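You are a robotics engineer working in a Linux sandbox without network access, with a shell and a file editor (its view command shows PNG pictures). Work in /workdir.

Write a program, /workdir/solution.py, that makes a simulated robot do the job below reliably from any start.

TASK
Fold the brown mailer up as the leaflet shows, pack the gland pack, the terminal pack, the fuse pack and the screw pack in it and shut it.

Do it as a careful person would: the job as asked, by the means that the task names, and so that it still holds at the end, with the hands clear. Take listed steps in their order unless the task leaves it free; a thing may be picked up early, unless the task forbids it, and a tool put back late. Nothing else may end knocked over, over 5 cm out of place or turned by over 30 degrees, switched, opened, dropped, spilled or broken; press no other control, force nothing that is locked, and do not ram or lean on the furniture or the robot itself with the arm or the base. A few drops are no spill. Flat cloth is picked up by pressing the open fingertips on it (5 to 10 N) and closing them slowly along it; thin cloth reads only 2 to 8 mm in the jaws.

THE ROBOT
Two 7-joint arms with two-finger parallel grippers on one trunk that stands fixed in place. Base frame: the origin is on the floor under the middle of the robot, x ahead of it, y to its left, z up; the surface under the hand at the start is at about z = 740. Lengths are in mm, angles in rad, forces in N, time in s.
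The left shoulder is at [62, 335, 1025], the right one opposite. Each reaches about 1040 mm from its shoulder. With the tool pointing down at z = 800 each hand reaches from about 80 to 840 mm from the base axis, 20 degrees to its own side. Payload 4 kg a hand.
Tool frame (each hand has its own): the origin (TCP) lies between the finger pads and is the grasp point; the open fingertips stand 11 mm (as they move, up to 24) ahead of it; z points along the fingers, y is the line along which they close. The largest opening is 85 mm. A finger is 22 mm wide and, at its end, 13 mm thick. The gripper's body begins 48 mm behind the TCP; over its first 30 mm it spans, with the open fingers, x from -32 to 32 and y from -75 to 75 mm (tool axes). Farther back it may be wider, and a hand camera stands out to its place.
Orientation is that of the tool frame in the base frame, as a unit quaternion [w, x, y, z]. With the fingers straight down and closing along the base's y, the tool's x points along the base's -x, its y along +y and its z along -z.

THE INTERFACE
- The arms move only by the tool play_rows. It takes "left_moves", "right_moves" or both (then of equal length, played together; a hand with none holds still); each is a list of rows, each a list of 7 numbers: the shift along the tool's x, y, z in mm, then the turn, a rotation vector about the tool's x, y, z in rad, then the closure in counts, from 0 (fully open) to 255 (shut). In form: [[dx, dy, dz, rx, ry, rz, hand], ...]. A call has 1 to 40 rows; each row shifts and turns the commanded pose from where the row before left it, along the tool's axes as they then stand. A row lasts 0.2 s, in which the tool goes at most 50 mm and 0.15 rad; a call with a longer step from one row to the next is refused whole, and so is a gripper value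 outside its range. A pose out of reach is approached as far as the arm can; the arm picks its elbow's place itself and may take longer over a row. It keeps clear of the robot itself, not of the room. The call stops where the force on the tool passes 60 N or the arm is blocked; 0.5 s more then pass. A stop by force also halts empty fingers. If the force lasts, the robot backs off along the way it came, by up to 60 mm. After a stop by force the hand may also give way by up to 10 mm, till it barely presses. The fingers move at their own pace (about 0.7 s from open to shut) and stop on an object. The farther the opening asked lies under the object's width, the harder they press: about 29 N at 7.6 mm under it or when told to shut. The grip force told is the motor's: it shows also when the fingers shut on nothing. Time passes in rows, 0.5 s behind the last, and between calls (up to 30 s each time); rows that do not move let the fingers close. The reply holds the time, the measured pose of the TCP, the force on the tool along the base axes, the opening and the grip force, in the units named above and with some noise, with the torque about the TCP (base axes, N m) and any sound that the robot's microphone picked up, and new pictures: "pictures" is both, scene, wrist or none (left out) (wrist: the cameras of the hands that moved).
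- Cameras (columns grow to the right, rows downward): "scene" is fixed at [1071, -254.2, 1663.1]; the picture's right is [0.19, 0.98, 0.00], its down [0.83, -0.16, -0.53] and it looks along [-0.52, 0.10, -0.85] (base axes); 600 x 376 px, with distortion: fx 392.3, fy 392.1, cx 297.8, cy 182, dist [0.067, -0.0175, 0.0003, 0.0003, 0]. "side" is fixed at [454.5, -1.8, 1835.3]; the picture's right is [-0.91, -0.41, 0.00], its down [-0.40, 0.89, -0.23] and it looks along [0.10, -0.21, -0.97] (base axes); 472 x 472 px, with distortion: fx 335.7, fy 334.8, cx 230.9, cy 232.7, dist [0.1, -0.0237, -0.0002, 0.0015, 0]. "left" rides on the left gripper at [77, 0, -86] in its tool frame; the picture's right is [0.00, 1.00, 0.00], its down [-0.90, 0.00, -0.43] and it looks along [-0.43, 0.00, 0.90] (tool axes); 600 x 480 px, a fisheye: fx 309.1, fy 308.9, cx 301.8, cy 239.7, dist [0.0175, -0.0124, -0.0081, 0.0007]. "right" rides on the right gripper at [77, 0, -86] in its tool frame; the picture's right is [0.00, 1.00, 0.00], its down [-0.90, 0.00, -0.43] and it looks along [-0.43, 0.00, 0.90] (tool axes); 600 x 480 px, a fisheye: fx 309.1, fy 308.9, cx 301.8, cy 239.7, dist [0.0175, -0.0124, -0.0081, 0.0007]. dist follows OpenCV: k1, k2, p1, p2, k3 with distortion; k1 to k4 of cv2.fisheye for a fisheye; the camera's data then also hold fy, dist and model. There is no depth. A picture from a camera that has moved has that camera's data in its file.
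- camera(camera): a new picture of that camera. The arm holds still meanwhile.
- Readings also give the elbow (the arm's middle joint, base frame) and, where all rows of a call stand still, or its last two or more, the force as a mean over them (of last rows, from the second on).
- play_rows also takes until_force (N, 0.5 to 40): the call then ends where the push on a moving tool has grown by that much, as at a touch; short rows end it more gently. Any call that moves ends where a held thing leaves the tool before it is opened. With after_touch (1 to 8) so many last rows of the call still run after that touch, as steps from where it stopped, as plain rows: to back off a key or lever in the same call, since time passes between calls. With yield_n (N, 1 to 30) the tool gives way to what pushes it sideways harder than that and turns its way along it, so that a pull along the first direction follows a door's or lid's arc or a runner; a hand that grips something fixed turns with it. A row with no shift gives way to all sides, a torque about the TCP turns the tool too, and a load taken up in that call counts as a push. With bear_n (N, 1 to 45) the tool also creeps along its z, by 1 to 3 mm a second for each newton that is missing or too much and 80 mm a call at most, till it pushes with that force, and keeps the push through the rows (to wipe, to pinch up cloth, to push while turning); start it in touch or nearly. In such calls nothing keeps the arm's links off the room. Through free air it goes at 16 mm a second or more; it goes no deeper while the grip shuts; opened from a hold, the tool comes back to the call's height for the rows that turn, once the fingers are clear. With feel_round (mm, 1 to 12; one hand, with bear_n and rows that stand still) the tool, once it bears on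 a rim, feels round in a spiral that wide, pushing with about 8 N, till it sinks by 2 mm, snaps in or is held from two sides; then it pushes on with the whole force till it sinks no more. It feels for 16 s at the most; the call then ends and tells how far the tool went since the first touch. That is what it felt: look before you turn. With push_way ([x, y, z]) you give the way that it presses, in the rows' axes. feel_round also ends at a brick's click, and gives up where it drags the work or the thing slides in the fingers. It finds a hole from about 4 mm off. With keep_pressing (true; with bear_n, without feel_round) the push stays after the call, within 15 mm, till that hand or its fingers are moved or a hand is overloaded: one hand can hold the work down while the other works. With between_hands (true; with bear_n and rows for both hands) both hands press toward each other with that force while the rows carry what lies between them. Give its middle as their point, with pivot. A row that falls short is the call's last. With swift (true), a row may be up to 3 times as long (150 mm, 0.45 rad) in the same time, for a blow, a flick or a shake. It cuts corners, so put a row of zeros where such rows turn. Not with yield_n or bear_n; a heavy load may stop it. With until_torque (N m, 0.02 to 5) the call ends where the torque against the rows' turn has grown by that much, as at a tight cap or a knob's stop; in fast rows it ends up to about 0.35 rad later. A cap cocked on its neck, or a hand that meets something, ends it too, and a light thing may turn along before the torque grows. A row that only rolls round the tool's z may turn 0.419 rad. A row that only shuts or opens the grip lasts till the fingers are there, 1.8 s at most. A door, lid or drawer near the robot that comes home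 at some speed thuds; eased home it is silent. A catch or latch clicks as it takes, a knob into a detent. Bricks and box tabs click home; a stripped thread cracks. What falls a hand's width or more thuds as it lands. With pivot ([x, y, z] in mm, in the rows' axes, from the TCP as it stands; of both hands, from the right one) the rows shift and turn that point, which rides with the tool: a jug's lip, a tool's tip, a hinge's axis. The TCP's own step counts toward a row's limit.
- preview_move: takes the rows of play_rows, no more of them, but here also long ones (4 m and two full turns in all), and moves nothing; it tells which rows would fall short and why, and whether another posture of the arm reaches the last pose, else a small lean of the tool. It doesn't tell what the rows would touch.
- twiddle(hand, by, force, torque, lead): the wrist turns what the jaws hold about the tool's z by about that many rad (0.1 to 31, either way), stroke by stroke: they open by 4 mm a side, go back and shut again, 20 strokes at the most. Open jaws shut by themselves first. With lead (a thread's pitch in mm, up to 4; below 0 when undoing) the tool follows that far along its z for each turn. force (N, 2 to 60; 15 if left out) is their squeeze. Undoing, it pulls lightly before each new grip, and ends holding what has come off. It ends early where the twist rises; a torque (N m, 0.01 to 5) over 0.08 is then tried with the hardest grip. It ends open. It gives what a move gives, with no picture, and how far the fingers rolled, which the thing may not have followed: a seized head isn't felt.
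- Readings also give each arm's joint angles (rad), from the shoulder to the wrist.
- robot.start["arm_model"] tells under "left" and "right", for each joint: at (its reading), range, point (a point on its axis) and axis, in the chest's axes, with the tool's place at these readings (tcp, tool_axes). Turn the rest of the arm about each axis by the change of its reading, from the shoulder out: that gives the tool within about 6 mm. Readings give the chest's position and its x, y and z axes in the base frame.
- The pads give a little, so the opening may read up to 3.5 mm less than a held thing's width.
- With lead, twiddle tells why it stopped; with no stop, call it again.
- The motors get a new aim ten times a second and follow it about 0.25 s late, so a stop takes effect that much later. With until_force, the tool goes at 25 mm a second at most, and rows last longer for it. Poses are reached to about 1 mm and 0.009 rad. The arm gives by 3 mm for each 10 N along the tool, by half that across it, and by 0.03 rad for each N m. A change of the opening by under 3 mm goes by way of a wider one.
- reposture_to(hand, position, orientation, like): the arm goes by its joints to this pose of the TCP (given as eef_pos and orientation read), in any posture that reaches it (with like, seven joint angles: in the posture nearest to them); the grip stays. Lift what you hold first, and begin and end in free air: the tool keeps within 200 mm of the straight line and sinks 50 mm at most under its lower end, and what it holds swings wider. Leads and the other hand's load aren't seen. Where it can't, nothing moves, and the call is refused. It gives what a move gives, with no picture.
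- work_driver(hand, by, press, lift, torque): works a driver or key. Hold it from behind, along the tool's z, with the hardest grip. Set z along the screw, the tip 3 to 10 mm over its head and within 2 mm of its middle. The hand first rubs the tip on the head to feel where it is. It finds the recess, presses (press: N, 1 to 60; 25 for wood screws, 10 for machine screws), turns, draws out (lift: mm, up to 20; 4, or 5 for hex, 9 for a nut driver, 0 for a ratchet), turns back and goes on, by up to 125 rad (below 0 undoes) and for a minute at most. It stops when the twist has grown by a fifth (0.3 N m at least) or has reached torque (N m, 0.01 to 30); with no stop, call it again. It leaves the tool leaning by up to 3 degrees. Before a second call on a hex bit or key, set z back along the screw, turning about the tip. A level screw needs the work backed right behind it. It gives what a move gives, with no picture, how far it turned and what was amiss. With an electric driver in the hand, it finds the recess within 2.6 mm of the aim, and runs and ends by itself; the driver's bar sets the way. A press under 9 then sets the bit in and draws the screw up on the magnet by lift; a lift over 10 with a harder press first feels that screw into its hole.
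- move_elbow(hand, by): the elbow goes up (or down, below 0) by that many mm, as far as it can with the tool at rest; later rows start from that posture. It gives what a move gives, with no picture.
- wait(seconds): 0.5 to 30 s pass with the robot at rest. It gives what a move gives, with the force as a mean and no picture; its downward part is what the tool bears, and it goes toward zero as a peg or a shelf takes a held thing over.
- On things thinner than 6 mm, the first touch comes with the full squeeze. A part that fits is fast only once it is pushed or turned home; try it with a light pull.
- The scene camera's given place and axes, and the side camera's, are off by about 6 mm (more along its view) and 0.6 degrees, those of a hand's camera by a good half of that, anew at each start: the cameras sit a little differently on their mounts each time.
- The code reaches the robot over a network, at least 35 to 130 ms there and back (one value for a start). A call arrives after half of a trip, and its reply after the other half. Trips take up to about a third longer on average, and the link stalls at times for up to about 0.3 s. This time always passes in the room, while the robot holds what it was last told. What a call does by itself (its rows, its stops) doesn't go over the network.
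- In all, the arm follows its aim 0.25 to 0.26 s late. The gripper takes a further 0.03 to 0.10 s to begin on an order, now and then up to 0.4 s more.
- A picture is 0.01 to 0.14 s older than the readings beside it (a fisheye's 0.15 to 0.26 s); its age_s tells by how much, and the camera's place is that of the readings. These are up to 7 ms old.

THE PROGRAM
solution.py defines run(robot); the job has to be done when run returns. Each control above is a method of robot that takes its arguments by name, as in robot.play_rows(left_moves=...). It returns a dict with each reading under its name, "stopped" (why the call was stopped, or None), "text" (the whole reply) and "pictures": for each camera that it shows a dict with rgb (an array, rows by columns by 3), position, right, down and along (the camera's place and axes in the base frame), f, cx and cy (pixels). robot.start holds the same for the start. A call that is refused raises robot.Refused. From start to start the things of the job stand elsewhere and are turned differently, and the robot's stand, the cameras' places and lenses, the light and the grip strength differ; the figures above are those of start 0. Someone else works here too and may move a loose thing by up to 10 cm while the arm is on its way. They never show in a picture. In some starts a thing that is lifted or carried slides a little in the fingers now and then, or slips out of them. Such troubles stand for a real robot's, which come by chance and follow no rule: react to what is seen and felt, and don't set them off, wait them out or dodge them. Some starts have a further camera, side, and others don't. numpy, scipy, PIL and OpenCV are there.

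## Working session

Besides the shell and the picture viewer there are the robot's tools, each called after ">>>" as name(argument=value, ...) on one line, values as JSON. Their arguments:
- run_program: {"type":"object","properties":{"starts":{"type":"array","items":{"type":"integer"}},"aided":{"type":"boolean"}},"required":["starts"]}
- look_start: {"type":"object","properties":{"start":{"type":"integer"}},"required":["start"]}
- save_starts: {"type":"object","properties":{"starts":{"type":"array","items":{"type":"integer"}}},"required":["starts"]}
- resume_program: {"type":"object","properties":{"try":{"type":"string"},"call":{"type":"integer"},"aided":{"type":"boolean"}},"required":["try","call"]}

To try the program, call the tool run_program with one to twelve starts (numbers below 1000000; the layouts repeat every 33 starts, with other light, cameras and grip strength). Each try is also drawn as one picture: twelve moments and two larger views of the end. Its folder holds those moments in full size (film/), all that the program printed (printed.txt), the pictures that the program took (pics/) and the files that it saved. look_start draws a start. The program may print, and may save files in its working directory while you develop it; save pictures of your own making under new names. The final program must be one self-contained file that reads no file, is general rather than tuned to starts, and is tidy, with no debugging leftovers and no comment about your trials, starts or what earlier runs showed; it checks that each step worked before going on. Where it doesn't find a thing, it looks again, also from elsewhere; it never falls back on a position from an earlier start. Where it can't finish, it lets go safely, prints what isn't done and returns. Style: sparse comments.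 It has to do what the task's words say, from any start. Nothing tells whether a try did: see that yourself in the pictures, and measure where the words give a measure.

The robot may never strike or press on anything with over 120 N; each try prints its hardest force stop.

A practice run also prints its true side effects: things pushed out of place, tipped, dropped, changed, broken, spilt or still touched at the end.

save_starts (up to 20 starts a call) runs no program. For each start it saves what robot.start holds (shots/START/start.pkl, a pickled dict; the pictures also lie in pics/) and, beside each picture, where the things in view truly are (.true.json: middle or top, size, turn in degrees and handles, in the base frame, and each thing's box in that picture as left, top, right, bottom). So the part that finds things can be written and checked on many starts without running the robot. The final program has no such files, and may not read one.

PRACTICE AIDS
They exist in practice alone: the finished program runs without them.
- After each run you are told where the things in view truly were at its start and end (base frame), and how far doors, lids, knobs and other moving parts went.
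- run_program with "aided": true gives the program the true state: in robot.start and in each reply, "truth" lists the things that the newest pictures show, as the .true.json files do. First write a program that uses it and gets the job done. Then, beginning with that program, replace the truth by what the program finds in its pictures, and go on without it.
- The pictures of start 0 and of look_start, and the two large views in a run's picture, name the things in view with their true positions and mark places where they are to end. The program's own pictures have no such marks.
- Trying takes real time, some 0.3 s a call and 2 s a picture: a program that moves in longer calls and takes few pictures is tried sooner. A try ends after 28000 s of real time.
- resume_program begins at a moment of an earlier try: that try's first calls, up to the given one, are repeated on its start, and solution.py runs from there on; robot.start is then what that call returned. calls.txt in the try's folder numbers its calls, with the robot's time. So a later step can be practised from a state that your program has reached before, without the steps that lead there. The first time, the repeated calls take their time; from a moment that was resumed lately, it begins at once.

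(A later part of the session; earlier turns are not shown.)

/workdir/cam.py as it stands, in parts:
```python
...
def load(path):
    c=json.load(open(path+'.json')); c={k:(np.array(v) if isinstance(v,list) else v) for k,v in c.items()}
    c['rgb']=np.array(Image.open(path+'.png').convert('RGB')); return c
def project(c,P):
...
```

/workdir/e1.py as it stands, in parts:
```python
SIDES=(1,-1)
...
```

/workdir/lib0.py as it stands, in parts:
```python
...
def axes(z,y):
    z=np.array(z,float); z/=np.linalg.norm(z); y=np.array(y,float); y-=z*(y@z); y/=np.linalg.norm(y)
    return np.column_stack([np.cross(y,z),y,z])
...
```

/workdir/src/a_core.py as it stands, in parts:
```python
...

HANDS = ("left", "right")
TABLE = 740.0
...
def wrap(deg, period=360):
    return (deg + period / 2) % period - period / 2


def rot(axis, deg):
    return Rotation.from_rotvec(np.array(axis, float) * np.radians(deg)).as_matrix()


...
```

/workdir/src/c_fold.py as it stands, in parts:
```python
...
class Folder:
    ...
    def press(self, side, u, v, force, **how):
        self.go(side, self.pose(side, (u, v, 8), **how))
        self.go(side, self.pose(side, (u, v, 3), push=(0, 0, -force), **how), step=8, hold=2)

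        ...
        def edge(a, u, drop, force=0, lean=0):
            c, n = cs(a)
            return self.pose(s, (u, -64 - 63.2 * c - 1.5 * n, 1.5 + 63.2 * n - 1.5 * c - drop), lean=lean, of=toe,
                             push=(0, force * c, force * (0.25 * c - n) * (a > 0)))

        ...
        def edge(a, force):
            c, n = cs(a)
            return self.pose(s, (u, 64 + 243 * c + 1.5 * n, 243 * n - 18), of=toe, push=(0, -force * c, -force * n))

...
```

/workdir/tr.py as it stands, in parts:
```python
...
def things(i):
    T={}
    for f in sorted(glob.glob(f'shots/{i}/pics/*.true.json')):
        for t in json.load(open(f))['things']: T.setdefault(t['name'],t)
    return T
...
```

>>> resume_program(try="058_start13", call=216, aided=true)

```text
start 13: the program ran to its end; ended at 486 s after 13 calls; force stops 0; side effects: none; picture: runs/059_start13/film.png
truly, at the start (base frame, mm): brown mailer middle [675.0, 100.0, 741.0], turned 97.0 degrees; gland pack middle [732.0, 377.0, 751.0], turned -51.0 degrees; brown mailer inside top [671.0, 100.0, 743.0], turned 97.0 degrees; terminal pack middle [564.0, -339.0, 750.0], turned 5.0 degrees; fuse pack middle [528.0, 341.0, 749.0], turned -80.0 degrees; screw pack middle [600.0, -181.0, 749.0], turned -57.0 degrees; brown mailer right inner wall middle [650.0, 303.0, 741.0], turned to 0.0 degrees (shut 90.0, open 0.0); brown mailer right back ear middle [566.0, 216.0, 741.0], turned to 0.0 degrees (shut 90.0, open 0.0); brown mailer left lid wing middle [501.0, -38.0, 741.0], turned to 0.0 degrees (shut 90.0, open 0.0); brown mailer right wall top middle [654.0, 269.0, 741.0], turned to 0.0 degrees (shut 90.0, open 0.0); brown mailer right lid wing middle [471.0, 191.0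, 741.0], turned to 0.0 degrees (shut 90.0, open 0.0); brown mailer left back ear middle [598.0, -39.0, 741.0], turned to 0.0 degrees (shut 90.0, open 0.0); brown mailer right outer wall middle [658.0, 234.0, 741.0], turned to 0.0 degrees (shut 90.0, open 0.0); brown mailer left inner wall middle [701.0, -102.0, 741.0], turned to 0.0 degrees (shut 90.0, open 0.0); brown mailer left wall top middle [697.0, -68.0, 741.0], turned to 0.0 degrees (shut 90.0, open 0.0); brown mailer left outer wall middle [692.0, -34.0, 741.0], turned to 0.0 degrees (shut 90.0, open 0.0)
truly, at the end (base frame, mm): brown mailer middle [472.0, -15.0, 741.0], turned 88.0 degrees; brown mailer left wall top middle [468.0, -115.0, 804.0], turned to 92.7 degrees (shut 90.0, open 0.0); brown mailer left lid wing middle [464.0, -108.0, 779.0], turned to 88.8 degrees (shut 90.0, open 0.0); brown mailer left outer wall middle [467.0, -119.0, 773.0], turned to 89.6 degrees (shut 90.0, open 0.0); brown mailer left inner wall middle [468.0, -112.0, 773.0], turned to 86.8 degrees (shut 90.0, open 0.0); brown mailer lid middle [467.0, -15.0, 802.0], turned to 95.0 degrees (shut 90.0, open 0.0); brown mailer front wall middle [535.0, -18.0, 773.0], turned to 91.2 degrees (shut 90.0, open 0.0); brown mailer tuck flap middle [531.0, -18.0, 772.0], turned to 84.2 degrees (shut 90.0, open 0.0); brown mailer right wall top middle [476.0, 85.0, 805.0], turned to 88.2 degrees (shut 90.0, open 0.0); brown mailer back wall middle [406.0, -13.0, 773.0], turned to 87.0 degrees (shut 90.0, open 0.0); brown mailer right lid wing middle [471.0, 77.0, 779.0], turned to 89.0 degrees (shut 90.0, open 0.0); brown mailer right front ear middle [510.0, 83.0, 771.0], turned to 89.6 degrees (shut 90.0, open 0.0); brown mailer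 right inner wall middle [476.0, 81.0, 774.0], turned to 91.2 degrees (shut 90.0, open 0.0); brown mailer right outer wall middle [476.0, 88.0, 773.0], turned to 89.6 degrees (shut 90.0, open 0.0)
truly, parts that move: brown mailer right inner wall turns from 90 (shut) to 0 (open) degrees: 0 at the start, 0 to 91.2 on the way, 91.2 at the end; brown mailer right back ear turns from 90 (shut) to 0 (open) degrees: 0 at the start, 0 to 0 on the way, 0 at the end; brown mailer left lid wing turns from 90 (shut) to 0 (open) degrees: 0 at the start, 0 to 89 on the way, 88.8 at the end; brown mailer right wall top turns from 90 (shut) to 0 (open) degrees: 0 at the start, 0 to 88.5 on the way, 88.2 at the end; brown mailer right lid wing turns from 90 (shut) to 0 (open) degrees: 0 at the start, 0 to 89 on the way, 89 at the end; brown mailer left back ear turns from 90 (shut) to 0 (open) degrees: 0 at the start, 0 to 0 on the way, 0 at the end; brown mailer right outer wall turns from 90 (shut) to 0 (open) degrees: 0 at the start, 0 to 89.6 on the way, 89.6 at the end; brown mailer left inner wall turns from 90 (shut) to 0 (open) degrees: 0 at the start, 0 to 86.8 on the way, 86.8 at the end
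-- in
near t459 B=85 F=91 L=57 T=75 lLW=88 rLW=88 | 473,-17,741 y88 t0 | (-18.6 -38.6 128.5) (-0.0 0.4 0.0) | (100.6 -0.9 50.7) (1.8 2.8 41.1)
face t461 B=85 F=91 L=58 T=111 lLW=88 rLW=88 | 473,-17,741 y88 t0 | (-20.1 -17.8 109.9) (1.7 -2.2 1.1) | (100.6 -0.9 50.7) (1.4 3.2 40.5)
in t462 B=85 F=91 L=72 T=106 lLW=89 rLW=88 | 473,-17,741 y88 t0 | (-20.6 -26.8 82.5) (0.0 -2.5 3.2) | (100.6 -0.9 50.7) (1.7 2.9 40.5)
deep t464 B=85 F=91 L=84 T=99 lLW=89 rLW=89 | 473,-17,741 y88 t0 | (-20.5 -29.8 72.6) (-1.0 -4.3 5.3) | (100.3 -0.9 50.6) (1.6 3.1 40.7)
off t467 B=87 F=91 L=87 T=92 lLW=89 rLW=89 | 472,-15,742 y88 t0 | (-20.4 -40.3 125.8) (-0.3 -0.0 -0.1) | (100.0 -1.6 50.8) (-1.2 1.6 40.1)
-- press
near t470 B=87 F=91 L=91 T=89 lLW=89 rLW=89 | 472,-15,741 y88 t0 | (-10.2 -44.3 71.1) (-0.4 -1.3 2.4) | (99.9 -1.6 50.8) (-1.5 1.3 40.1)
pressed t472 B=87 F=91 L=95 T=84 lLW=89 rLW=89 | 472,-15,741 y88 t0 | (-9.9 -43.8 61.3) (1.3 1.2 13.6) | (99.9 -1.6 50.8) (-1.0 1.0 39.9)
off t474 B=87 F=91 L=95 T=84 lLW=89 rLW=89 | 472,-15,742 y88 t0 | (-11.3 -44.5 129.6) (0.2 -0.5 -0.3) | (100.0 -1.6 50.8) (-0.2 1.3 39.8)
end t486 B=87 F=91 L=95 T=84 lLW=89 rLW=89 | 472,-15,741 y88 t0 | (-11.3 -45.2 129.0) (0.0 0.0 -0.0) | (104.1 0.7 91.9) (0.0 0.0 0.1)
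```

```bash
cd /workdir
python3 -c "
from PIL import Image
im=Image.open('runs/059_start13/film.png'); im.crop((0,600,1280,1000)).save('v/a.png')"; cp -r src src_059
```

```text
(no output)
```

View /workdir/v/a.png

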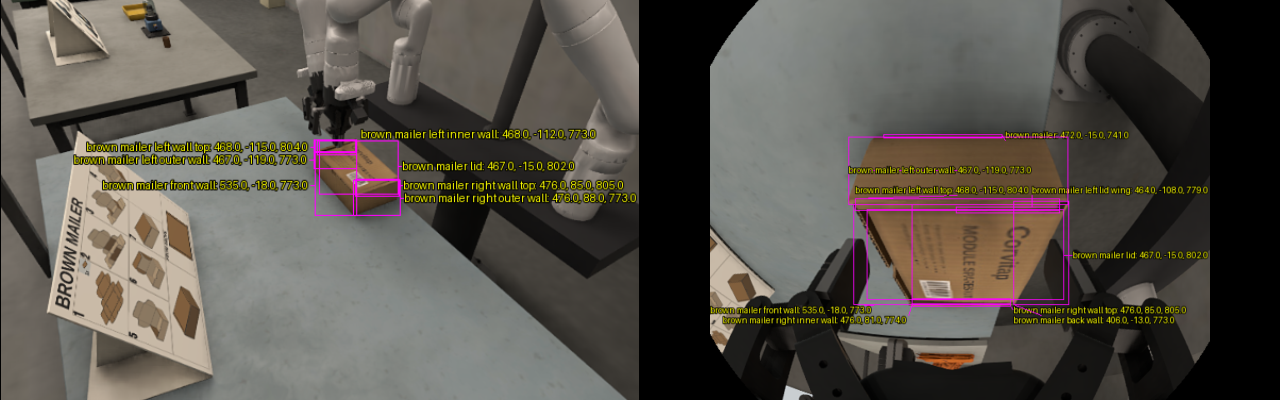

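```bash
cd /workdir; cat e_main.py tr.py cam.py; python3 - <<'E'
from tr import things
import numpy as np,pickle
for i in range(33):
    T=things(i); m=T['brown mailer']; c=np.array(m['centre'][:2]); y=m['yaw']
    S=pickle.load(open(f'shots/{i}/start.pkl','rb'))
    Q=np.array([[np.cos(np.radians(y)),-np.sin(np.radians(y))],[np.sin(np.radians(y)),np.cos(np.radians(y))]])
    best=[]
    for d in (1,-1):
        for s in (1,-1):
            a=c+Q@(s*170,s*d*78); b=c-Q@(s*170,s*d*78)
            best.append((max(np.hypot(*(a-(62,335))),np.hypot(*(b-(62,-335)))),(a-b)[1]))
    print(i,c,y,'reach %.0f dy %.0f'%min(best),[tuple(int(x) for x in T[n]['centre'][:2]) for n in ('gland pack','fuse pack','terminal pack','screw pack') if n in T],[np.round(S[h+'_eef_pos']).astype(int).tolist() for h in ('left','right')])
E
```

```text
def carry(f):
    a=f.arms; locate(f); f.centre+=[3,-3,0]; f.yaw-=1
    def both(gu,gv,z,F=0):
        return {HAND[s]: f.pose(s,(158.3+11+gu,-s*(65+8+gv),z),az=OUT,push=(-F*.91,s*F*.41,0))+(SHUT,) for s in (1,-1)}
    def run_(ws,**k): a.move({h:[w[h] for w in ws] for h in HANDS},**k)
    run_([both(12,12,60)]); a.raise_elbows(); run_([both(12,12,8)]); run_([both(12,12,-2)],step=5); f.show('down')
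    run_([both(12,0,-2)],step=8)
    f.yaw+=3
    run_([both(12,0,-2)],step=8); f.show('turn')
    run_([both(0,0,-2,4)],step=4,hold=3); f.show('squeeze')
    for x,y,yaw in ((f.centre[0],55,f.yaw),(510,55,90),(510,0,90)):
        c0,y0=f.centre.copy(),f.yaw; ws=[]
        for t in np.linspace(0,1,6)[1:]:
            f.centre=c0+t*(np.array([x,y,TABLE])-c0); f.yaw=y0+t*(yaw-y0); ws.append(both(0,0,-2,4))
        run_(ws,step=25,hold=3); f.show('carry')
    run_([both(0,0,-1),both(4,4,-1),both(6,6,50)],step=20); f.show('off')
def ears2(f):
    f.free_flap(-1); locate(f); f.hold_flap(1); f.go(-1,f.pose(-1,(215,100,130),az=OUT,lean=30)); f.ears(-1,160)
STAGES=[('drag',carry),('front',lambda f:(locate(f),f.front_wall(160))),('back',lambda f:(locate(f),f.back_wall(160))),('ears1',lambda f:(locate(f),f.ears(1,160))),('ears2',ears2),
 ('lift1',lambda f:(locate(f),f.lift_side(-1))),('roll1',lambda f:f.roll_side(-1))]
import json,pickle,glob,numpy as np
def things(i):
    T={}
    for f in sorted(glob.glob(f'shots/{i}/pics/*.true.json')):
        for t in json.load(open(f))['things']: T.setdefault(t['name'],t)
    return T
if __name__=='__main__':
    names=set()
    for i in range(33):
        T=things(i); names|=set(T)
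        m=T['brown mailer']
        s=pickle.load(open(f'shots/{i}/start.pkl','rb'))
        b=np.array(T['brown mailer back wall']['centre'])-m['centre'] if 'brown mailer back wall' in T else [0,0]
        print(i,m['centre'],m['size'],m['yaw'],'lid dir %.0f'%np.degrees(np.arctan2(b[1],b[0])),[ (n[0],T[n]['centre'][:2],T[n]['size'],T[n]['yaw']) if n in T else None for n in ['gland pack','terminal pack','fuse pack','screw pack']][:4], list(s['pictures']), s['chest position'])
    print(names)
import json,numpy as np,cv2
from PIL import Image
def load(path):
    c=json.load(open(path+'.json')); c={k:(np.array(v) if isinstance(v,list) else v) for k,v in c.items()}
    c['rgb']=np.array(Image.open(path+'.png').convert('RGB')); return c
def project(c,P):
    P=np.asarray(P,float)-c['position']
    x,y,z=P@c['right'],P@c['down'],P@c['along']
    k=c['dist']
    if c['model']=='fisheye':
        r=np.hypot(x,y)+1e-9; t=np.arctan2(r,z); t2=t*t
        s=t*(1+t2*(k[0]+t2*(k[1]+t2*(k[2]+t2*k[3]))))/r
        a,b=x*s,y*s
    else:
        x,y=x/z,y/z; r2=x*x+y*y; s=1+r2*(k[0]+r2*(k[1]+r2*k[4]))
        a=x*s+2*k[2]*x*y+k[3]*(r2+2*x*x); b=y*s+k[2]*(r2+2*y*y)+2*k[3]*x*y
    return np.stack([c['f']*a+c['cx'],c['fy']*b+c['cy']],-1)
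def ortho(c,o,ex,ey,xs,ys):
    X,Y=np.meshgrid(xs,ys); P=np.asarray(o)+X[...,None]*np.asarray(ex)+Y[...,None]*np.asarray(ey)
    m=project(c,P).astype(np.float32)
    return cv2.remap(c['rgb'],m[...,0],m[...,1],cv2.INTER_CUBIC)
def grid(im,xs,ys,step=10):
    im=im.copy(); o=im.copy()
    for v in range(int(np.ceil(min(xs)/step))*step,int(max(xs)),step):
        i=int(np.argmin(abs(xs-v))); cv2.line(o,(i,0),(i,im.shape[0]),(0,255,255) if v%50 else (255,0,0),1)
        if v%20==0: cv2.putText(im,str(v),(i-10,12),0,.4,(255,255,0)); cv2.putText(o,str(v),(i-10,12),0,.4,(255,255,0))
    for v in range(int(np.ceil(min(ys)/step))*step,int(max(ys)),step):
        i=int(np.argmin(abs(ys-v))); cv2.line(o,(0,i),(im.shape[1],i),(0,255,255) if v%50 else (255,0,0),1)
        if v%20==0: cv2.putText(im,str(v),(2,i+4),0,.4,(255,255,0)); cv2.putText(o,str(v),(2,i+4),0,.4,(255,255,0))
    return cv2.addWeighted(im,.75,o,.25,0)
0 [ 585. -159.] -67.0 reach 611 dy 374 [(559, 308), (600, 196), (522, -490), (433, -239)] [[451, 90, 1065], [556, -336, 999]]
1 [ 579. -134.] 13.0 reach 719 dy 76 [(462, 239), (423, 353), (451, -379), (493, -502)] [[457, 51, 1016], [475, -264, 1039]]
2 [541. -36.] -50.0 reach 542 dy 361 [(467, 319), (311, 215), (358, -182), (524, -334)] [[515, 174, 994], [484, -248, 1038]]
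3 [646.  28.] 69.0 reach 621 dy 373 [(510, 339), (432, 310), (452, -148), (481, -269)] [[498, 218, 1028], [443, -125, 1043]]
4 [ 447. -103.] -80.0 reach 498 dy 308 [(641, 131), (430, 293), (382, -388), (456, -466)] [[538, 76, 998], [556, -467, 1008]]
5 [401.  80.] -132.0 reach 402 dy 357 [(339, 385), (608, 317), (413, -201), (324, -257)] [[516, 267, 985], [440, -132, 1076]]
6 [611. 115.] -126.0 reach 587 dy 367 [(426, 230), (439, 482), (630, -135), (445, -126)] [[462, 286, 1068], [456, -60, 1023]]
7 [611.  54.] -167.0 reach 717 dy 228 [(623, 310), (467, 366), (722, -318), (492, -277)] [[539, 251, 990], [492, -232, 1014]]
8 [496.  71.] -30.0 reach 599 dy 305 [(365, 359), (286, 269), (297, -158), (324, -265)] [[517, 386, 1052], [443, -124, 1056]]
9 [ 628. -124.] 1.0 reach 750 dy 150 [(591, 229), (401, 215), (682, -316), (423, -269)] [[508, 194, 1051], [477, -261, 1002]]
10 [531.  24.] -125.0 reach 518 dy 368 [(375, 332), (391, 203), (415, -233), (544, -428)] [[518, 165, 976], [430, -163, 1067]]
11 [353. -39.] -86.0 reach 403 dy 328 [(514, 294), (317, 282), (503, -305), (300, -326)] [[500, 213, 1025], [460, -289, 1068]]
12 [388.  57.] -110.0 reach 398 dy 373 [(621, 342), (446, 399), (609, -407), (591, -272)] [[492, 230, 1011], [523, -149, 1010]]
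13 [675. 100.] 97.0 reach 672 dy 356 [(732, 377), (528, 341), (564, -339), (600, -181)] [[525, 344, 1021], [515, -174, 1027]]
14 [437. -38.] -96.0 reach 451 dy 354 [(496, 247), (529, 384), (546, -385), (570, -290)] [[500, 213, 1029], [479, -257, 998]]
15 [ 584. -179.] 39.0 reach 697 dy 335 [(524, 319), (686, 201), (451, -450), (563, -421)] [[531, 116, 1014], [475, -409, 1002]]
16 [599. -20.] 4.0 reach 750 dy 179 [(636, 352), (436, 231), (600, -247), (569, -397)] [[489, 237, 983], [476, -262, 1063]]
17 [562.  -2.] -53.0 reach 561 dy 365 [(401, 307), (494, 343), (396, -143), (502, -322)] [[490, 234, 982], [507, -196, 995]]
18 [500.  -7.] 18.0 reach 615 dy 253 [(507, 345), (477, 480), (372, -362), (580, -378)] [[494, 226, 993], [513, -180, 977]]
19 [617.  48.] -171.0 reach 734 dy 207 [(437, 203), (479, 381), (394, -380), (378, -232)] [[542, 316, 974], [440, -133, 1060]]
20 [437. -33.] -69.0 reach 427 dy 373 [(513, 200), (315, 366), (401, -300), (636, -440)] [[508, 191, 1016], [498, -219, 991]]
21 [487.  82.] -56.0 reach 511 dy 369 [(460, 370), (561, 390), (675, -175), (429, -153)] [[509, 290, 1044], [537, -84, 975]]
22 [423.  16.] -110.0 reach 411 dy 373 [(342, 359), (624, 241), (543, -368), (328, -343)] [[440, 132, 1050], [505, -201, 1044]]
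23 [520. -58.] -71.0 reach 519 dy 372 [(565, 323), (510, 239), (465, -302), (619, -413)] [[514, 177, 995], [492, -231, 1030]]
24 [421. 114.] -113.0 reach 449 dy 374 [(644, 291), (363, 377), (488, -200), (406, -235)] [[480, 374, 1037], [520, -159, 1030]]
25 [541. -91.] 130.0 reach 532 dy 361 [(456, 442), (513, 212), (706, -339), (516, -394)] [[527, 135, 1004], [494, -226, 1023]]
26 [559.  -3.] -87.0 reach 589 dy 348 [(658, 256), (457, 219), (720, -285), (498, -364)] [[492, 231, 1005], [430, -163, 1056]]
27 [547. -57.] -90.0 reach 573 dy 340 [(604, 294), (445, 258), (488, -362), (406, -283)] [[438, 139, 1069], [501, -209, 1011]]
28 [ 580. -213.] -112.0 reach 624 dy 374 [(395, 201), (465, 38), (368, -247), (345, -162)] [[539, 68, 1079], [456, -296, 1034]]
29 [ 459. -112.] -116.0 reach 478 dy 374 [(624, 220), (514, 272), (470, -451), (376, -399)] [[453, 82, 1075], [474, -266, 1035]]
30 [ 580. -104.] -107.0 reach 555 dy 371 [(351, 262), (495, 255), (586, -457), (395, 32)] [[519, 162, 1029], [465, -281, 1070]]
31 [574.  14.] -127.0 reach 569 dy 365 [(589, 244), (479, 359), (640, -319), (403, -239)] [[502, 208, 1003], [522, -149, 988]]
32 [ 607. -107.] 144.0 reach 640 dy 326 [(526, 218), (655, 141), (755, -335), (709, -462)] [[527, 132, 993], [496, -384, 1014]]
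```

```bash
cd /workdir; python3 - <<'E'
import pickle,numpy as np,cv2
from PIL import Image
rows=[]
for i in (2,9,28):
    S=pickle.load(open(f'shots/{i}/start.pkl','rb')); P=S['pictures']
    r=[cv2.resize(P[k]['rgb'],(int(P[k]['rgb'].shape[1]*300/P[k]['rgb'].shape[0]),300),interpolation=cv2.INTER_AREA) for k in ('scene','side','left','right')]
    rows.append(np.hstack(r))
w=min(r.shape[1] for r in rows)
Image.fromarray(np.vstack([r[:,:w] for r in rows])).save('v/a.png')
print({k:(v if k!='rgb' else v.shape) for k,v in P['left'].items()}); print({k:(v if k!='rgb' else v.shape) for k,v in P['scene'].items()})
E
```

```text
{'position': array([ 463.4,   66.8, 1166.5]), 'right': array([3.e-04, 1.e+00, 9.e-04]), 'down': array([ 9.023e-01, -6.000e-04,  4.312e-01]), 'along': array([ 4.312e-01,  6.000e-04, -9.023e-01]), 'f': 309.1, 'cx': 301.8, 'cy': 239.7, 'fy': 308.9, 'dist': array([ 0.0175, -0.0124, -0.0081,  0.0007]), 'model': 'fisheye', 'age_s': 0.172, 'rgb': (480, 600, 3)}
{'position': array([  313.2, -1129.6,  1729.1]), 'right': array([ 0.9462, -0.3235,  0.    ]), 'down': array([-0.2054, -0.601 , -0.7724]), 'along': array([ 0.2499,  0.7309, -0.6351]), 'f': 513.3, 'cx': 297.8, 'cy': 182.0, 'fy': 513.1, 'dist': array([ 0.067 , -0.0175,  0.0003,  0.0003,  0.    ]), 'model': 'radial', 'age_s': 0.085, 'rgb': (376, 600, 3)}
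```

View /workdir/v/a.png

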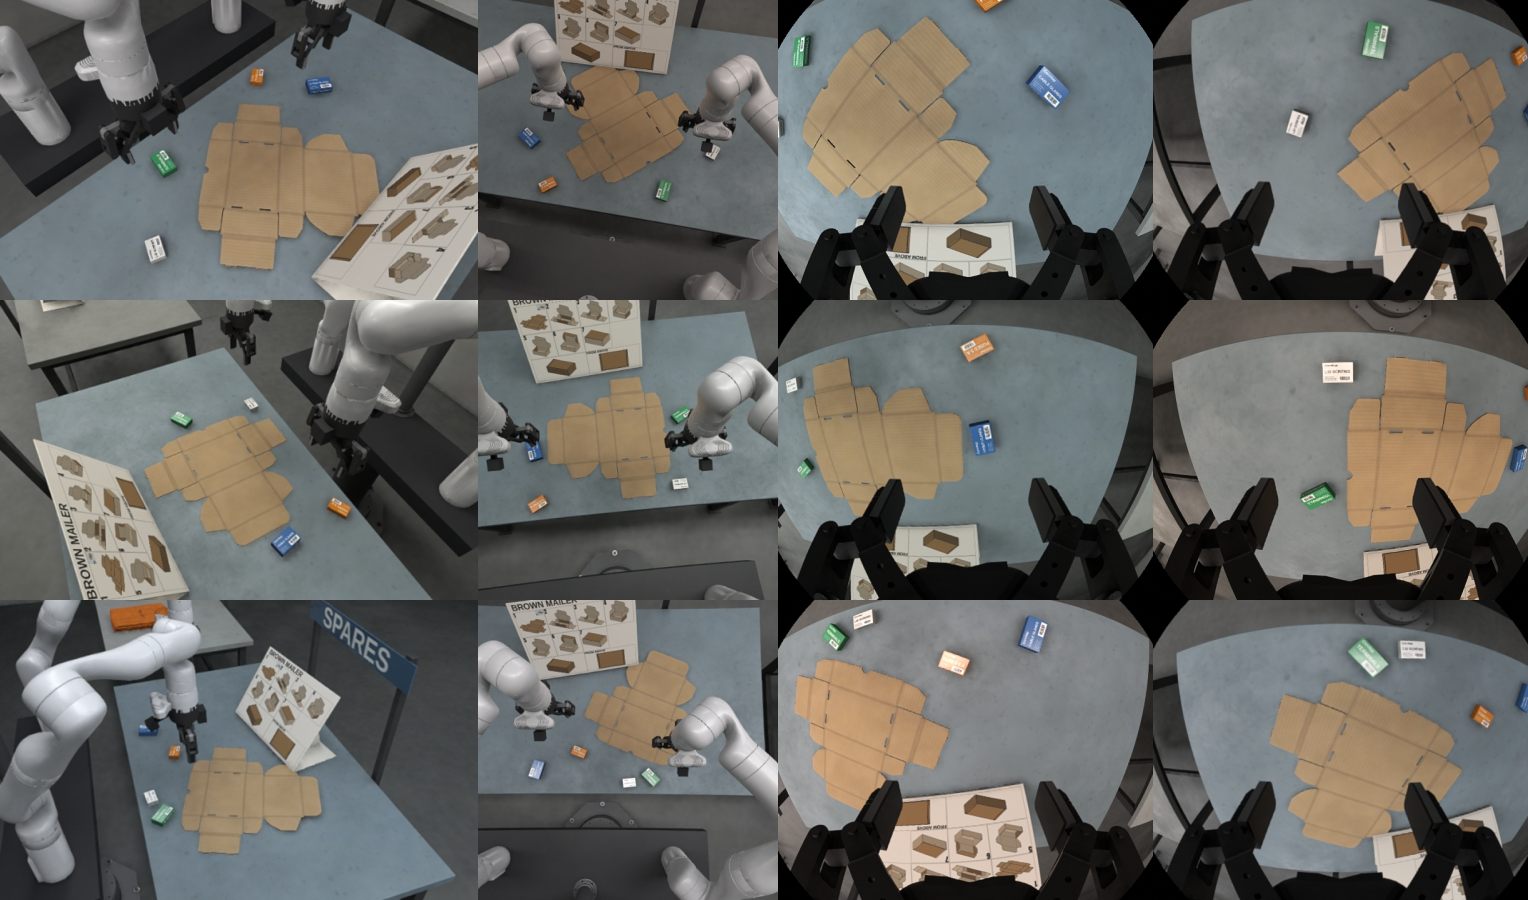

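```bash
cd /workdir; cat geo.py | head -40; cat > t7.py <<'E'
import pickle,numpy as np,cv2
from tr import things
from cam import project
np.set_printoptions(suppress=True,precision=2,linewidth=200)
def rz(d):
    a=np.radians(d); return np.array([[np.cos(a),-np.sin(a),0],[np.sin(a),np.cos(a),0],[0,0,1]])
def samp(c,P):
    m=project(c,P); h,w=c['rgb'].shape[:2]; ok=(m[:,0]>0)&(m[:,0]<w-1)&(m[:,1]>0)&(m[:,1]<h-1)&((P-c['position'])@c['along']>50)
    m=m[ok].round().astype(int); r=c['rgb'][m[:,1],m[:,0]].astype(float)+4; return r
def grid(a,b,n=12): return np.stack(np.meshgrid(np.linspace(-a,a,n),np.linspace(-b,b,n),[0]),-1).reshape(-1,3)
out={}
for i in range(33):
    T=things(i); S=pickle.load(open(f'shots/{i}/start.pkl','rb'))
    for k,c in S['pictures'].items():
        r=samp(c,grid(170,550,40)+[590,0,740]); r=r[r.mean(1)>55]; w=np.log(r[:,0]/r[:,2]); lo,hi=np.percentile(w,[8,40]); ref=np.median(r[(w>lo)&(w<hi)],0)
        def feat(r):
            l=np.log(r/ref); return np.stack([l[:,0]-l[:,2],l[:,1]-(l[:,0]+l[:,2])/2,l.mean(1)],1)
        out.setdefault('ref',[]).append([np.log(ref[0]/ref[2]),ref[1],0])
        for n,t in T.items():
            if n=='brown mailer' or n.endswith('pack'):
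                z=t['size'][2]/2 if n.endswith('pack') else 2; a,b=(80,50) if n=='brown mailer' else (t['size'][0]*.42,t['size'][1]*.42)
                r=samp(c,grid(a,b)@rz(t['yaw']).T+t['centre']+[0,0,z])
                if len(r)>140 and k in('left','right') and np.median(r)>55: out.setdefault(n,[]).append(np.median(feat(r),0))
        for nm,P in (('floor',grid(20,300)+[205,0,740]),('table',grid(150,50)+[570,540,740]),('table',grid(150,50)+[570,-540,740])):
            r=samp(c,P)
            if len(r)>40 and k in('left','right'): out.setdefault(nm,[]).append(np.median(feat(r),0))
for n,v in out.items():
    v=np.array(v); print(n,len(v),*[np.percentile(v[:,j],[0,5,50,95,100]) for j in range(3)])
E
python3 t7.py
```

```text
import numpy as np, cv2
from scipy.spatial.transform import Rotation as Ro
def mir(P): return [(-u,v) for u,v in P]
PAN={'base':(None,None,None,[(-103.2,-64),(103.2,-64),(103.2,64),(-103.2,64)]),
 'F':('base',(0,-64),(0,-1),[(-100,-64),(100,-64),(100,-127),(-100,-127)]),
 'B':('base',(0,64),(0,1),[(-100,64),(100,64),(100,126.8),(-100,126.8)]),
 'L':('B',(0,126.8),(0,1),[(-94,126.8),(94,126.8),(94,251.5),(-94,251.5)]),
 'T':('L',(0,251.5),(0,1),[(-89,251.5),(89,251.5),(89,288),(83,302),(69,308.5),(-69,308.5),(-83,302),(-89,288)])}
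ear=[(100,66.5),(158,66.5),(159,109),(133,123),(100,125)]
for s,c in((1,'r'),(-1,'l')):
    m=lambda P:[(s*u,v) for u,v in P]
    PAN[c+'FE']=('F',(s*100,0),(s,0),m([(u,-v) for u,v in ear]))
    PAN[c+'BE']=('B',(s*100,0),(s,0),m(ear))
    PAN[c+'LW']=('L',(s*92,0),(s,0),m([(92,129),(110,133),(120,140),(130,152),(140,169),(147,185),(147,227),(92,245)]))
    PAN[c+'OW']=('base',(s*103.2,0),(s,0),m([(103.2,-65),(166.3,-65),(166.3,65),(103.2,65)]))
    PAN[c+'WT']=(c+'OW',(s*166.3,0),(s,0),m([(166.3,-62),(173.2,-62),(173.2,62),(166.3,62)]))
    PAN[c+'IW']=(c+'WT',(s*173.2,0),(s,0),m([(173.2,-61),(233,-58.5),(233,58.5),(173.2,61)]))
def frames(ang):
    T={}
    for n,(par,p,d,_) in PAN.items():
        if par is None: T[n]=(np.eye(3),np.zeros(3)); continue
        ax=np.cross([*d,0],[0,0,1.]); R=Ro.from_rotvec(ax*np.radians(ang.get(n,0))).as_matrix(); q=np.array([*p,1.5])
        Rp,tp=T[par]; T[n]=(Rp@R,Rp@(q-R@q)+tp)
    return T
def box(x,y0,y1,z0,z1,st=3):
    g=np.meshgrid(*[np.linspace(a,b,max(2,int((b-a)/st)+1)) for a,b in((-x,x),(y0,y1),(z0,z1))]); P=np.stack([a.ravel() for a in g],1)
    k=(abs(P[:,0])==x)|(P[:,1]==y0)|(P[:,1]==y1)|(P[:,2]==z0)|(P[:,2]==z1); return P[k]
def tip(w): return 24-13*(w/85)**2.3
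import functools
@functools.lru_cache(None)
def gripper(w=0):
    t=tip(w); h=w/2; G={}
    def both(P): return np.vstack([P,P*[1,-1,1]])
    G['tip']=both(np.vstack([box(11,h,h+6.3,t-4,t,2),box(11,h,h+12.5,t-14,t-4,2)]))
    G['finger']=both(box(11,h,h+12.5,t-40,t-14))
    G['knuckle']=both(box(14,h*.8+5,h+30-w*.1,t-56,t-42))
    G['link']=both(box(20,15,78,-48,-33,5))
    G['body']=box(32,-75,75,-78,-48,8)
    a=np.radians(np.arange(0,360,10)); G['wrist']=np.vstack([np.c_[45*np.cos(a),45*np.sin(a),np.full(36,z)] for z in range(-300,-80,10)])
    G['cam']=box(14,-14,14,-110,-72,5)+[77,0,0]
ref 132 [-0.41 -0.24 -0.12  0.    0.27] [ 95. 106. 129. 156. 191.] [0. 0. 0. 0. 0.]
brown mailer 66 [0.53 0.54 0.57 0.59 0.6 ] [0.01 0.02 0.02 0.03 0.04] [-0.11 -0.06  0.05  0.12  0.17]
terminal pack 50 [-0.11 -0.09  0.01  0.1   0.1 ] [0.07 0.08 0.21 0.37 0.39] [-0.13 -0.09  0.15  0.5   0.52]
screw pack 47 [0.02 0.1  0.15 0.18 0.24] [-0.05 -0.04 -0.02 -0.01 -0.01] [0.36 0.44 0.56 0.66 0.7 ]
table 79 [-0.02 -0.01  0.01  0.04  0.12] [-0.01 -0.01 -0.    0.    0.01] [-0.86 -0.07  0.01  0.2   0.24]
gland pack 46 [-0.67 -0.65 -0.51 -0.07 -0.04] [-0.06 -0.05 -0.03 -0.    0.  ] [-0.3  -0.24 -0.09  0.36  0.39]
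fuse pack 44 [0.28 0.44 0.92 1.15 1.32] [-0.05 -0.04  0.02  0.09  0.13] [-0.18 -0.09  0.03  0.48  0.54]
floor 21 [0.08 0.13 0.15 0.25 0.34] [-0.06 -0.05 -0.02 -0.01 -0.  ] [-3.47 -3.37 -0.79 -0.32 -0.28]
```

```bash
cd /workdir; cat > src/b_see.py <<'E'


def mailer_panels():
    """name: (parent, a point of the hinge, the way from the hinge into the panel, outline), as cut from the flat sheet."""
    def mirrored(half):
        return half + [(-u, v) for u, v in half[::-1]]

    panels = {"base": (None, (0, 0), (0, 1), mirrored([(103.2, -64), (103.2, 64)])),
              "front": ("base", (0, -64), (0, -1), mirrored([(0, -116), (8, -119), (11, -127), (100, -127), (100, -64)])),
              "back": ("base", (0, 64), (0, 1), mirrored([(100, 64), (100, 126.8)])),
              "lid": ("back", (0, 126.8), (0, 1), mirrored([(94, 126.8), (94, 251.5)])),
              "tuck": ("lid", (0, 251.5), (0, 1), mirrored([(89, 251.5), (89, 288), (86.5, 298), (79, 306), (69, 308.5)]))}
    ear = [(100, 66.5), (158, 66.5), (159, 109), (133, 123), (100, 125)]
    for s in SIDES:
        for name, parent, hinge, outline in (
                ("front ear", "front", 100, [(u, -v) for u, v in ear]),
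                ("back ear", "back", 100, ear),
                ("wing", "lid", 92, [(92, 129), (110, 133), (120, 140), (130, 152), (140, 169), (147, 185), (147, 227), (92, 245)]),
                ("outer", "base", 103.2, [(103.2, -65), (166.3, -65), (166.3, 65), (103.2, 65)]),
                ("top", ("outer", s), 166.3, [(166.3, -62), (173.2, -62), (173.2, 62), (166.3, 62)]),
                ("inner", ("top", s), 173.2, [(173.2, -61), (233.7, -58.5), (233.7, -45), (237, -43), (237, -25), (233.7, -23),
                                              (233.7, 23), (237, 25), (237, 43), (233.7, 45), (233.7, 58.5), (173.2, 61)])):
            panels[name, s] = parent, (s * hinge, 0), (s, 0), [(s * u, v) for u, v in outline]
    return panels


def along(outline, spacing):
    """Points along an outline, and its direction at each."""
    points, ways = [], []
    for a, b in zip(np.array(outline, float), np.roll(outline, -1, 0)):
        count = int(np.ceil(np.linalg.norm(b - a) / spacing))
        points += [a + (b - a) * (i + 0.5) / count for i in range(count)]
        ways += [(b - a) / np.linalg.norm(b - a)] * count
    return np.c_[points, np.full(len(points), 1.5)], np.c_[ways, np.zeros(len(ways))]


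def within(outline, spacing=9):
    """Points over a panel, clear of its rim."""
    shape = np.float32(outline)
    us, vs = (np.arange(low + 5, high, spacing) for low, high in zip(shape.min(0), shape.max(0)))
    return np.array([(u, v, 1.5) for u in us for v in vs if cv2.pointPolygonTest(shape, (float(u), float(v)), True) > 4.5]).reshape(-1, 3)


PANELS = mailer_panels()
HINGES = list(PANELS)[1:]
RIMS = {name: along(panel[3], 6) for name, panel in PANELS.items()}
FACES = {name: within(panel[3]) for name, panel in PANELS.items()}


def frames(place, folds):
    """For each panel, the turn and shift from the flat sheet to the base frame; place is (x, y, yaw)."""
    found = {"base": (rz(place[2]), np.array([place[0], place[1], TABLE]))}
    for name in HINGES:
        parent, point, (du, dv), _ = PANELS[name]
        (R, p), turn, point = found[parent], rot([dv, -du, 0], folds.get(name, 0)), np.array([*point, 1.5])
        found[name] = R @ turn, p + R @ (point - turn @ point)
    return found


def spread(place, folds, points, names=PANELS):
    return np.vstack([points[name] @ R.T + p for name, (R, p) in frames(place, folds).items() if name in names])


class View:
    """A picture, with its colours told relative to the table's."""

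    def __init__(self, camera, shot, eyes):
        self.camera, self.shot, self.eyes = camera, shot, eyes
        self.axes = np.array([shot["right"], shot["down"], shot["along"]])
        rgb = cv2.GaussianBlur(shot["rgb"].astype(np.float32), (0, 0), 0.7) + 4
        if camera not in eyes.table:
            seen = self.sample(rgb, plane(np.arange(420, 760, 8), np.arange(-550, 550, 8), 0)).reshape(-1, 3)
            seen = seen[seen.mean(1) > 55]
            warm = seen[:, 0] / seen[:, 2]
            eyes.table[camera] = np.median(seen[(warm > np.percentile(warm, 8)) & (warm < np.percentile(warm, 40))], 0)
        red, green, blue = cv2.split(np.log(rgb / eyes.table[camera]))
        self.tan = np.exp(red) - np.exp(blue)
        self.warm, self.green, self.light = red - blue, green - (red + blue) / 2, (red + green + blue) / 3
        self.card = (self.warm > 0.38) & (self.warm < 0.85) & (abs(self.green - 0.02) < 0.1) & (self.light > -1.3) & (self.light < 0.35)
        self.bare = (abs(self.warm) < 0.09) & (abs(self.green) < 0.05) & (self.light > -0.55) & (self.light < 0.35)
        self.behind = (self.warm < 0.3) & (self.light > -0.7)

    def project(self, points, mount=None):
        mount = self.eyes.mounts[self.camera] if mount is None else mount
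        shot, k = self.shot, self.shot["dist"]
        x, y, z = np.moveaxis(((points - shot["position"]) @ self.axes.T - mount[:3]) @ rot(mount[3:], 1), -1, 0)
        if shot["model"] == "fisheye":
            r = np.hypot(x, y) + 1e-9
            angle = np.minimum(np.arctan2(r, z), 1.3)
            scale = angle * np.polyval([*k[::-1], 1], angle ** 2) / r
            a, b = x * scale, y * scale
        else:
            x, y = x / np.maximum(z, 1), y / np.maximum(z, 1)
            r2 = np.minimum(x * x + y * y, 2)
            scale = np.polyval([k[4], k[1], k[0], 1], r2)
            a, b = x * scale + 2 * k[2] * x * y + k[3] * (r2 + 2 * x * x), y * scale + k[2] * (r2 + 2 * y * y) + 2 * k[3] * x * y
        return np.stack([shot["f"] * a + shot["cx"], shot["fy"] * b + shot["cy"]], -1)

    def sample(self, image, points):
        return pixels(image, self.project(points))

    def edges(self, place, folds, reach):
        """Where the card ends in the picture, for the points of the model's silhouette.
        Gives each point's panel and place on the sheet, the picture's normal there and the edge's offset along it."""
        drawn, found = np.zeros(self.card.shape, np.uint8), []
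        seen = {name: self.project(RIMS[name][0] @ R.T + p) for name, (R, p) in frames(place, folds).items()}
        for at in seen.values():
            cv2.fillPoly(drawn, [np.int32(at * 16)], 1, shift=4)
        steps = np.arange(-reach - 3, reach + 4)
        for name, (R, p) in frames(place, folds).items():
            (points, ways), at = RIMS[name], seen[name]
            way = self.project((points + ways) @ R.T + p) - at
            size = np.linalg.norm(way, axis=1, keepdims=True)
            normal = way[:, ::-1] * (1, -1) / (size + 1e-9)
            one, other = (pixels(drawn, (at + k * normal)[:, None])[:, 0] for k in (2.5, -2.5))
            normal *= np.sign(other - one)[:, None]
            thick = np.sign(((self.project((points + (0, 0, 1)) @ R.T + p) - at) * normal).sum(1))
            points = points + np.outer(thick, (0, 0, 1.5))
            at = self.project(points @ R.T + p)
            line = at[:, None] + steps[:, None] * normal[:, None]
            tan, card, behind, model = (pixels(image, line) for image in (self.tan, self.card, self.behind, drawn))
            drop = (tan[:, 2:-4] - tan[:, 4:-2]) * (card[:, :-6] > 0.5) * (behind[:, 6:] > 0.5) / (1 + (steps[3:-3] / reach) ** 2)
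            best, rows = drop.argmax(1), np.arange(len(at))
            across = np.stack([tan[rows, best + k] for k in range(7)], 1)
            level = np.clip((across[:, 1:-1] - across[:, -1:]) / np.maximum(across[:, :1] - across[:, -1:], 1e-3), 0, 1)
            offset = steps[best + 3] + level.sum(1) - 2.5
            good = (abs(other - one) > 0.9) & (drop[rows, best] > 0.04) & (size[:, 0] > 0.15) & (model[:, reach + 6:].max(1) < 0.5)
            found.append((name, points[good], normal[good], ((at * normal).sum(1) + offset)[good]))
        return found


def pixels(image, at):
    at = np.float32(np.clip(at, -9, 9999))
    return cv2.remap(np.float32(image), at[..., 0], at[..., 1], cv2.INTER_LINEAR)


def plane(xs, ys, height):
    return np.stack([*np.meshgrid(xs, ys, indexing="ij"), np.full((len(xs), len(ys)), TABLE + height)], -1)


class Eyes:
    """Finds things in the pictures, and learns how each camera really sits on its mount."""

    def __init__(self, robot):
        self.robot, self.table = robot, {}
        self.mounts = {camera: np.zeros(6) for camera in ("scene", "side", *HANDS)}
        self.first = [View(camera, shot, self) for camera, shot in robot.start["pictures"].items()]
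        self.fixed = [view.camera for view in self.first if view.camera not in HANDS]

    def look(self, *cameras):
        return [View(camera, self.robot.camera(camera=camera)["pictures"][camera], self) for camera in cameras]

    def find_blank(self, views):
        """The place of the flat sheet, roughly, from a search over the whole table."""
        cell, half = 6, 55
        xs, ys = np.arange(-100, 1250, cell), np.arange(-900, 900, cell)
        votes = np.clip(sum(view.sample(np.float32(view.card) - view.bare, plane(xs, ys, 3)) for view in views), -2, 2)
        best = -np.inf, None
        for yaw in range(0, 360, 4):
            shape = np.zeros((2 * half + 1,) * 2, np.float32)
            for *_, outline in PANELS.values():
                cv2.fillPoly(shape, [np.int32((outline @ rz(yaw)[:2, :2].T / cell + half)[:, ::-1] * 16)], 1, shift=4)
            fit = cv2.matchTemplate(votes, 2 * shape - cv2.dilate(shape, np.ones((7, 7))), cv2.TM_CCORR)
            i, j = np.unravel_index(fit.argmax(), fit.shape)
            best = max(best, (fit[i, j], (xs[i + half], ys[j + half], yaw)), key=lambda pair: pair[0])
        return np.array(best[1], float)

    def fit(self, views, place, folds, doubt, calibrate=False, reaches=(16, 10, 6, 4, 3)):
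        """Fits the mailer to its edges in the views. doubt: for some hinges, how far off their folds may be.
        Gives the place, the folds and how uncertain the place is left, in mm at the mailer's ends."""
        cameras = sorted({view.camera for view in views}) if calibrate else []
        start = np.r_[place, [folds.get(name, 0) for name in doubt], np.zeros(6 * len(cameras))]
        loose = np.r_[30, 30, 10, list(doubt.values()), [k * (1 if camera in HANDS else 2) for camera in cameras for k in (3, 3, 3, 0.3, 0.3, 0.3)]]

        def unpack(x):
            return x[:3], {**folds, **dict(zip(doubt, x[3:]))}, {**self.mounts, **dict(zip(cameras, x[3 + len(doubt):].reshape(-1, 6)))}

        def misses(x):
            place, folds, mounts = unpack(x)
            at = frames(place, folds)
            return np.concatenate([(view.project(np.vstack([points @ at[name][0].T + at[name][1] for name, points, *_ in edges]), mounts[view.camera])
                                    * np.vstack([edge[2] for edge in edges])).sum(1) - np.concatenate([edge[3] for edge in edges])
                                   for view, edges in zip(views, found)])

        x = start
        for reach in reaches:
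            found = [view.edges(*unpack(x)[:2], reach if view.camera in HANDS else max(3, reach // 2)) for view in views]
            miss = misses(x)
            slope = np.array([(misses(x + step) - miss) / 0.01 for step in 0.01 * np.eye(len(x))]).T
            step = np.zeros(len(x))
            for _ in range(6):
                weight = 0.25 / (1 + ((miss + slope @ step) / (reach / 4)) ** 2) ** 2
                normal = slope.T @ (weight[:, None] * slope) + np.diag(loose ** -2.0)
                step = -np.linalg.solve(normal, slope.T @ (weight * miss) + (x - start) / loose ** 2)
            x = x + step
            self.mounts = unpack(x)[2]
        self.debug = found, misses(x), np.sqrt(np.diag(np.linalg.inv(normal)))
        return *unpack(x)[:2], np.sqrt(np.diag(np.linalg.inv(normal))[:3] @ (1, 1, 3))
E
sed -i 's/^HANDS = ("left", "right")/HANDS, SIDES = ("left", "right"), (1, -1)/' src/a_core.py
cat > dev.py <<'E'
import glob,pickle,numpy as np,types
exec(''.join(open(f).read() for f in sorted(glob.glob('/workdir/src/[a-x]*.py'))))
from tr import things
from PIL import Image
np.set_printoptions(suppress=True,precision=2,linewidth=200)
def start(i):
    return types.SimpleNamespace(start=pickle.load(open(f'/workdir/shots/{i}/start.pkl','rb')))
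def overlay(view,place,folds,found=None,k=2):
    im=cv2.resize(view.shot['rgb'],None,fx=k,fy=k,interpolation=cv2.INTER_CUBIC)
    for n,(R,p) in frames(place,folds).items():
        for a in view.project(RIMS[n][0]@R.T+p): cv2.circle(im,tuple(np.int32((a+.5)*k-.5)),1,(0,0,255),-1)
    if found:
        F=frames(place,folds)
        for n,pts,nor,off in found:
            at=view.project(pts@F[n][0].T+F[n][1]); e=at+nor*(off-(at*nor).sum(1))[:,None]
            for a in e: cv2.circle(im,tuple(np.int32((a+.5)*k-.5)),1,(255,0,0),-1)
    return im
E
cat > t8.py <<'E'
from dev import *
import time
res={}
for i in range(33):
    E=Eyes(start(i)); t=time.time(); p0=E.find_blank(E.first); t1=time.time()
    p,_,u=E.fit(E.first,p0,{}, {},True); m=things(i)['brown mailer']; tr=np.array([*m['centre'][:2],m['yaw']])
    d=lambda p:np.r_[p[:2]-tr[:2],wrap(p[2]-tr[2])]
    found,miss,sig=E.debug
    print(i,d(p0),d(p),'u%.1f'%u,len(miss),'rms %.2f'%np.median(abs(miss)),'%.1f %.1f'%(t1-t,time.time()-t1))
    k=0
    for v,ed in zip(E.first,found):
        for n,pts,nor,off in ed:
            if v.camera in HANDS:
                for q,r in zip(pts,miss[k:k+len(pts)]): res.setdefault((str(n),round(q[0]),round(q[1])),[]).append(r)
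            k+=len(pts)
pickle.dump(res,open('/tmp/res.pkl','wb'))
E
python3 t8.py
```

```text
0 [-1.  3. -1.] [ 0.37 -1.37  0.39] u3.1 1205 rms 0.17 0.5 1.5
1 [-1.  2. -1.] [ 2.3 -0.2  0.2] u3.2 1062 rms 0.17 0.4 1.4
2 [7. 0. 2.] [ 2.7  -2.28 -0.02] u3.1 1157 rms 0.21 0.4 1.5
3 [-2. -4. -1.] [ 3.89  2.11 -0.32] u3.2 1147 rms 0.19 0.4 1.4
4 [-7. -5.  0.] [-2.81 -2.22 -0.63] u3.1 1111 rms 0.17 0.4 1.2
5 [ 3. -2.  0.] [5.5  0.73 0.25] u3.1 1117 rms 0.17 0.4 1.3
6 [-3. -1.  2.] [ 1.28 -3.95  0.14] u3.2 1152 rms 0.23 0.4 1.3
7 [-3. -6. -1.] [-1.29 -2.48 -0.48] u3.1 1114 rms 0.17 0.3 1.4
8 [-2.  1.  2.] [-1.94  1.13  0.31] u3.2 1239 rms 0.18 0.4 1.4
9 [-2. -2. -1.] [-4.06 -0.23 -0.3 ] u3.2 1198 rms 0.18 0.3 1.3
10 [5. 0. 1.] [-0.26  1.    0.62] u3.1 1141 rms 0.18 0.4 1.3
11 [-3. -3. -2.] [-1.49 -6.97 -0.44] u3.1 1082 rms 0.20 0.4 1.4
12 [ 4.  3. -2.] [ 0.62 -0.36 -0.5 ] u3.1 1127 rms 0.21 0.4 1.5
13 [-1. -4. -1.] [-2.3  -3.26  0.29] u3.1 1201 rms 0.19 0.4 1.4
14 [ 3. -4.  0.] [ 1.96 -0.49  0.02] u3.0 1224 rms 0.16 0.4 1.5
15 [0. 5. 1.] [-1.56 -2.07 -0.02] u3.2 1094 rms 0.20 0.4 1.5
16 [-3. -4.  0.] [-3.84  1.33  0.14] u3.1 1105 rms 0.19 0.4 1.5
17 [4. 2. 1.] [-0.92 -4.57 -0.4 ] u3.1 1089 rms 0.22 0.4 1.5
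18 [0. 1. 2.] [ 0.82 -1.19  0.36] u3.1 1153 rms 0.20 0.4 1.5
19 [-3.  0. -1.] [ 0.17 -1.34 -0.1 ] u3.2 1107 rms 0.18 0.4 1.6
20 [ 3. -3.  1.] [-0.25 -0.31  0.05] u3.1 1173 rms 0.16 0.4 1.5
21 [1. 2. 0.] [0.45 0.84 0.33] u3.1 1135 rms 0.17 0.4 1.7
22 [-1.  2. -2.] [-0.26 -1.45  0.23] u3.2 1110 rms 0.16 0.4 1.5
23 [ 4.  4. -1.] [2.89 2.87 0.23] u3.2 1105 rms 0.21 0.4 1.5
24 [1. 0. 1.] [ 3.31 -0.81 -0.02] u3.2 1142 rms 0.17 0.4 1.5
25 [ 7.  1. -2.] [ 0.21  1.17 -0.66] u3.1 1115 rms 0.17 0.4 1.5
26 [ 1.  3. -1.] [ 0.09  1.39 -0.36] u3.1 1140 rms 0.19 0.4 1.5
27 [-5.  3.  2.] [-5.07  1.41  0.29] u3.2 976 rms 0.16 0.5 1.5
28 [-2. -3.  0.] [-3.42 -0.59 -0.49] u3.3 1154 rms 0.23 0.4 1.5
29 [-1.  4.  0.] [-0.81 -0.25  0.39] u3.2 1186 rms 0.17 0.4 1.5
30 [-2. -4. -1.] [-0.56 -3.83 -0.04] u3.2 1004 rms 0.17 0.4 1.4
31 [-2. -8. -1.] [-3.47 -4.58 -0.3 ] u3.1 1122 rms 0.17 0.4 1.4
32 [ 1. -1.  0.] [-0.39  0.61  0.86] u3.1 1086 rms 0.20 0.4 1.3<string>:158: RuntimeWarning: invalid value encountered in divide
```

```bash
cd /workdir; sed -i 's/mirrored(\[(0, -116), (8, -119), (11, -127)/mirrored([(3, -116.5), (9, -120.5), (11, -127)/' src/b_see.py; python3 - <<'E'
import pickle,numpy as np,cv2
res=pickle.load(open('/tmp/res.pkl','rb'))
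im=np.full((900,1040,3),255,np.uint8)
for (n,u,v),r in res.items():
    if len(r)<6: continue
    m=np.median(r); a=(int(520+2*u),int(630-2*v))
    cv2.circle(im,a,3,(255,0,0) if m>0 else (0,0,255),-1)
    if abs(m)>0.3: cv2.putText(im,'%.1f'%m,(a[0]+4,a[1]+4),0,.35,(0,0,0))
from PIL import Image; Image.fromarray(im).save('v/a.png')
E
```

```text
(no output)
```

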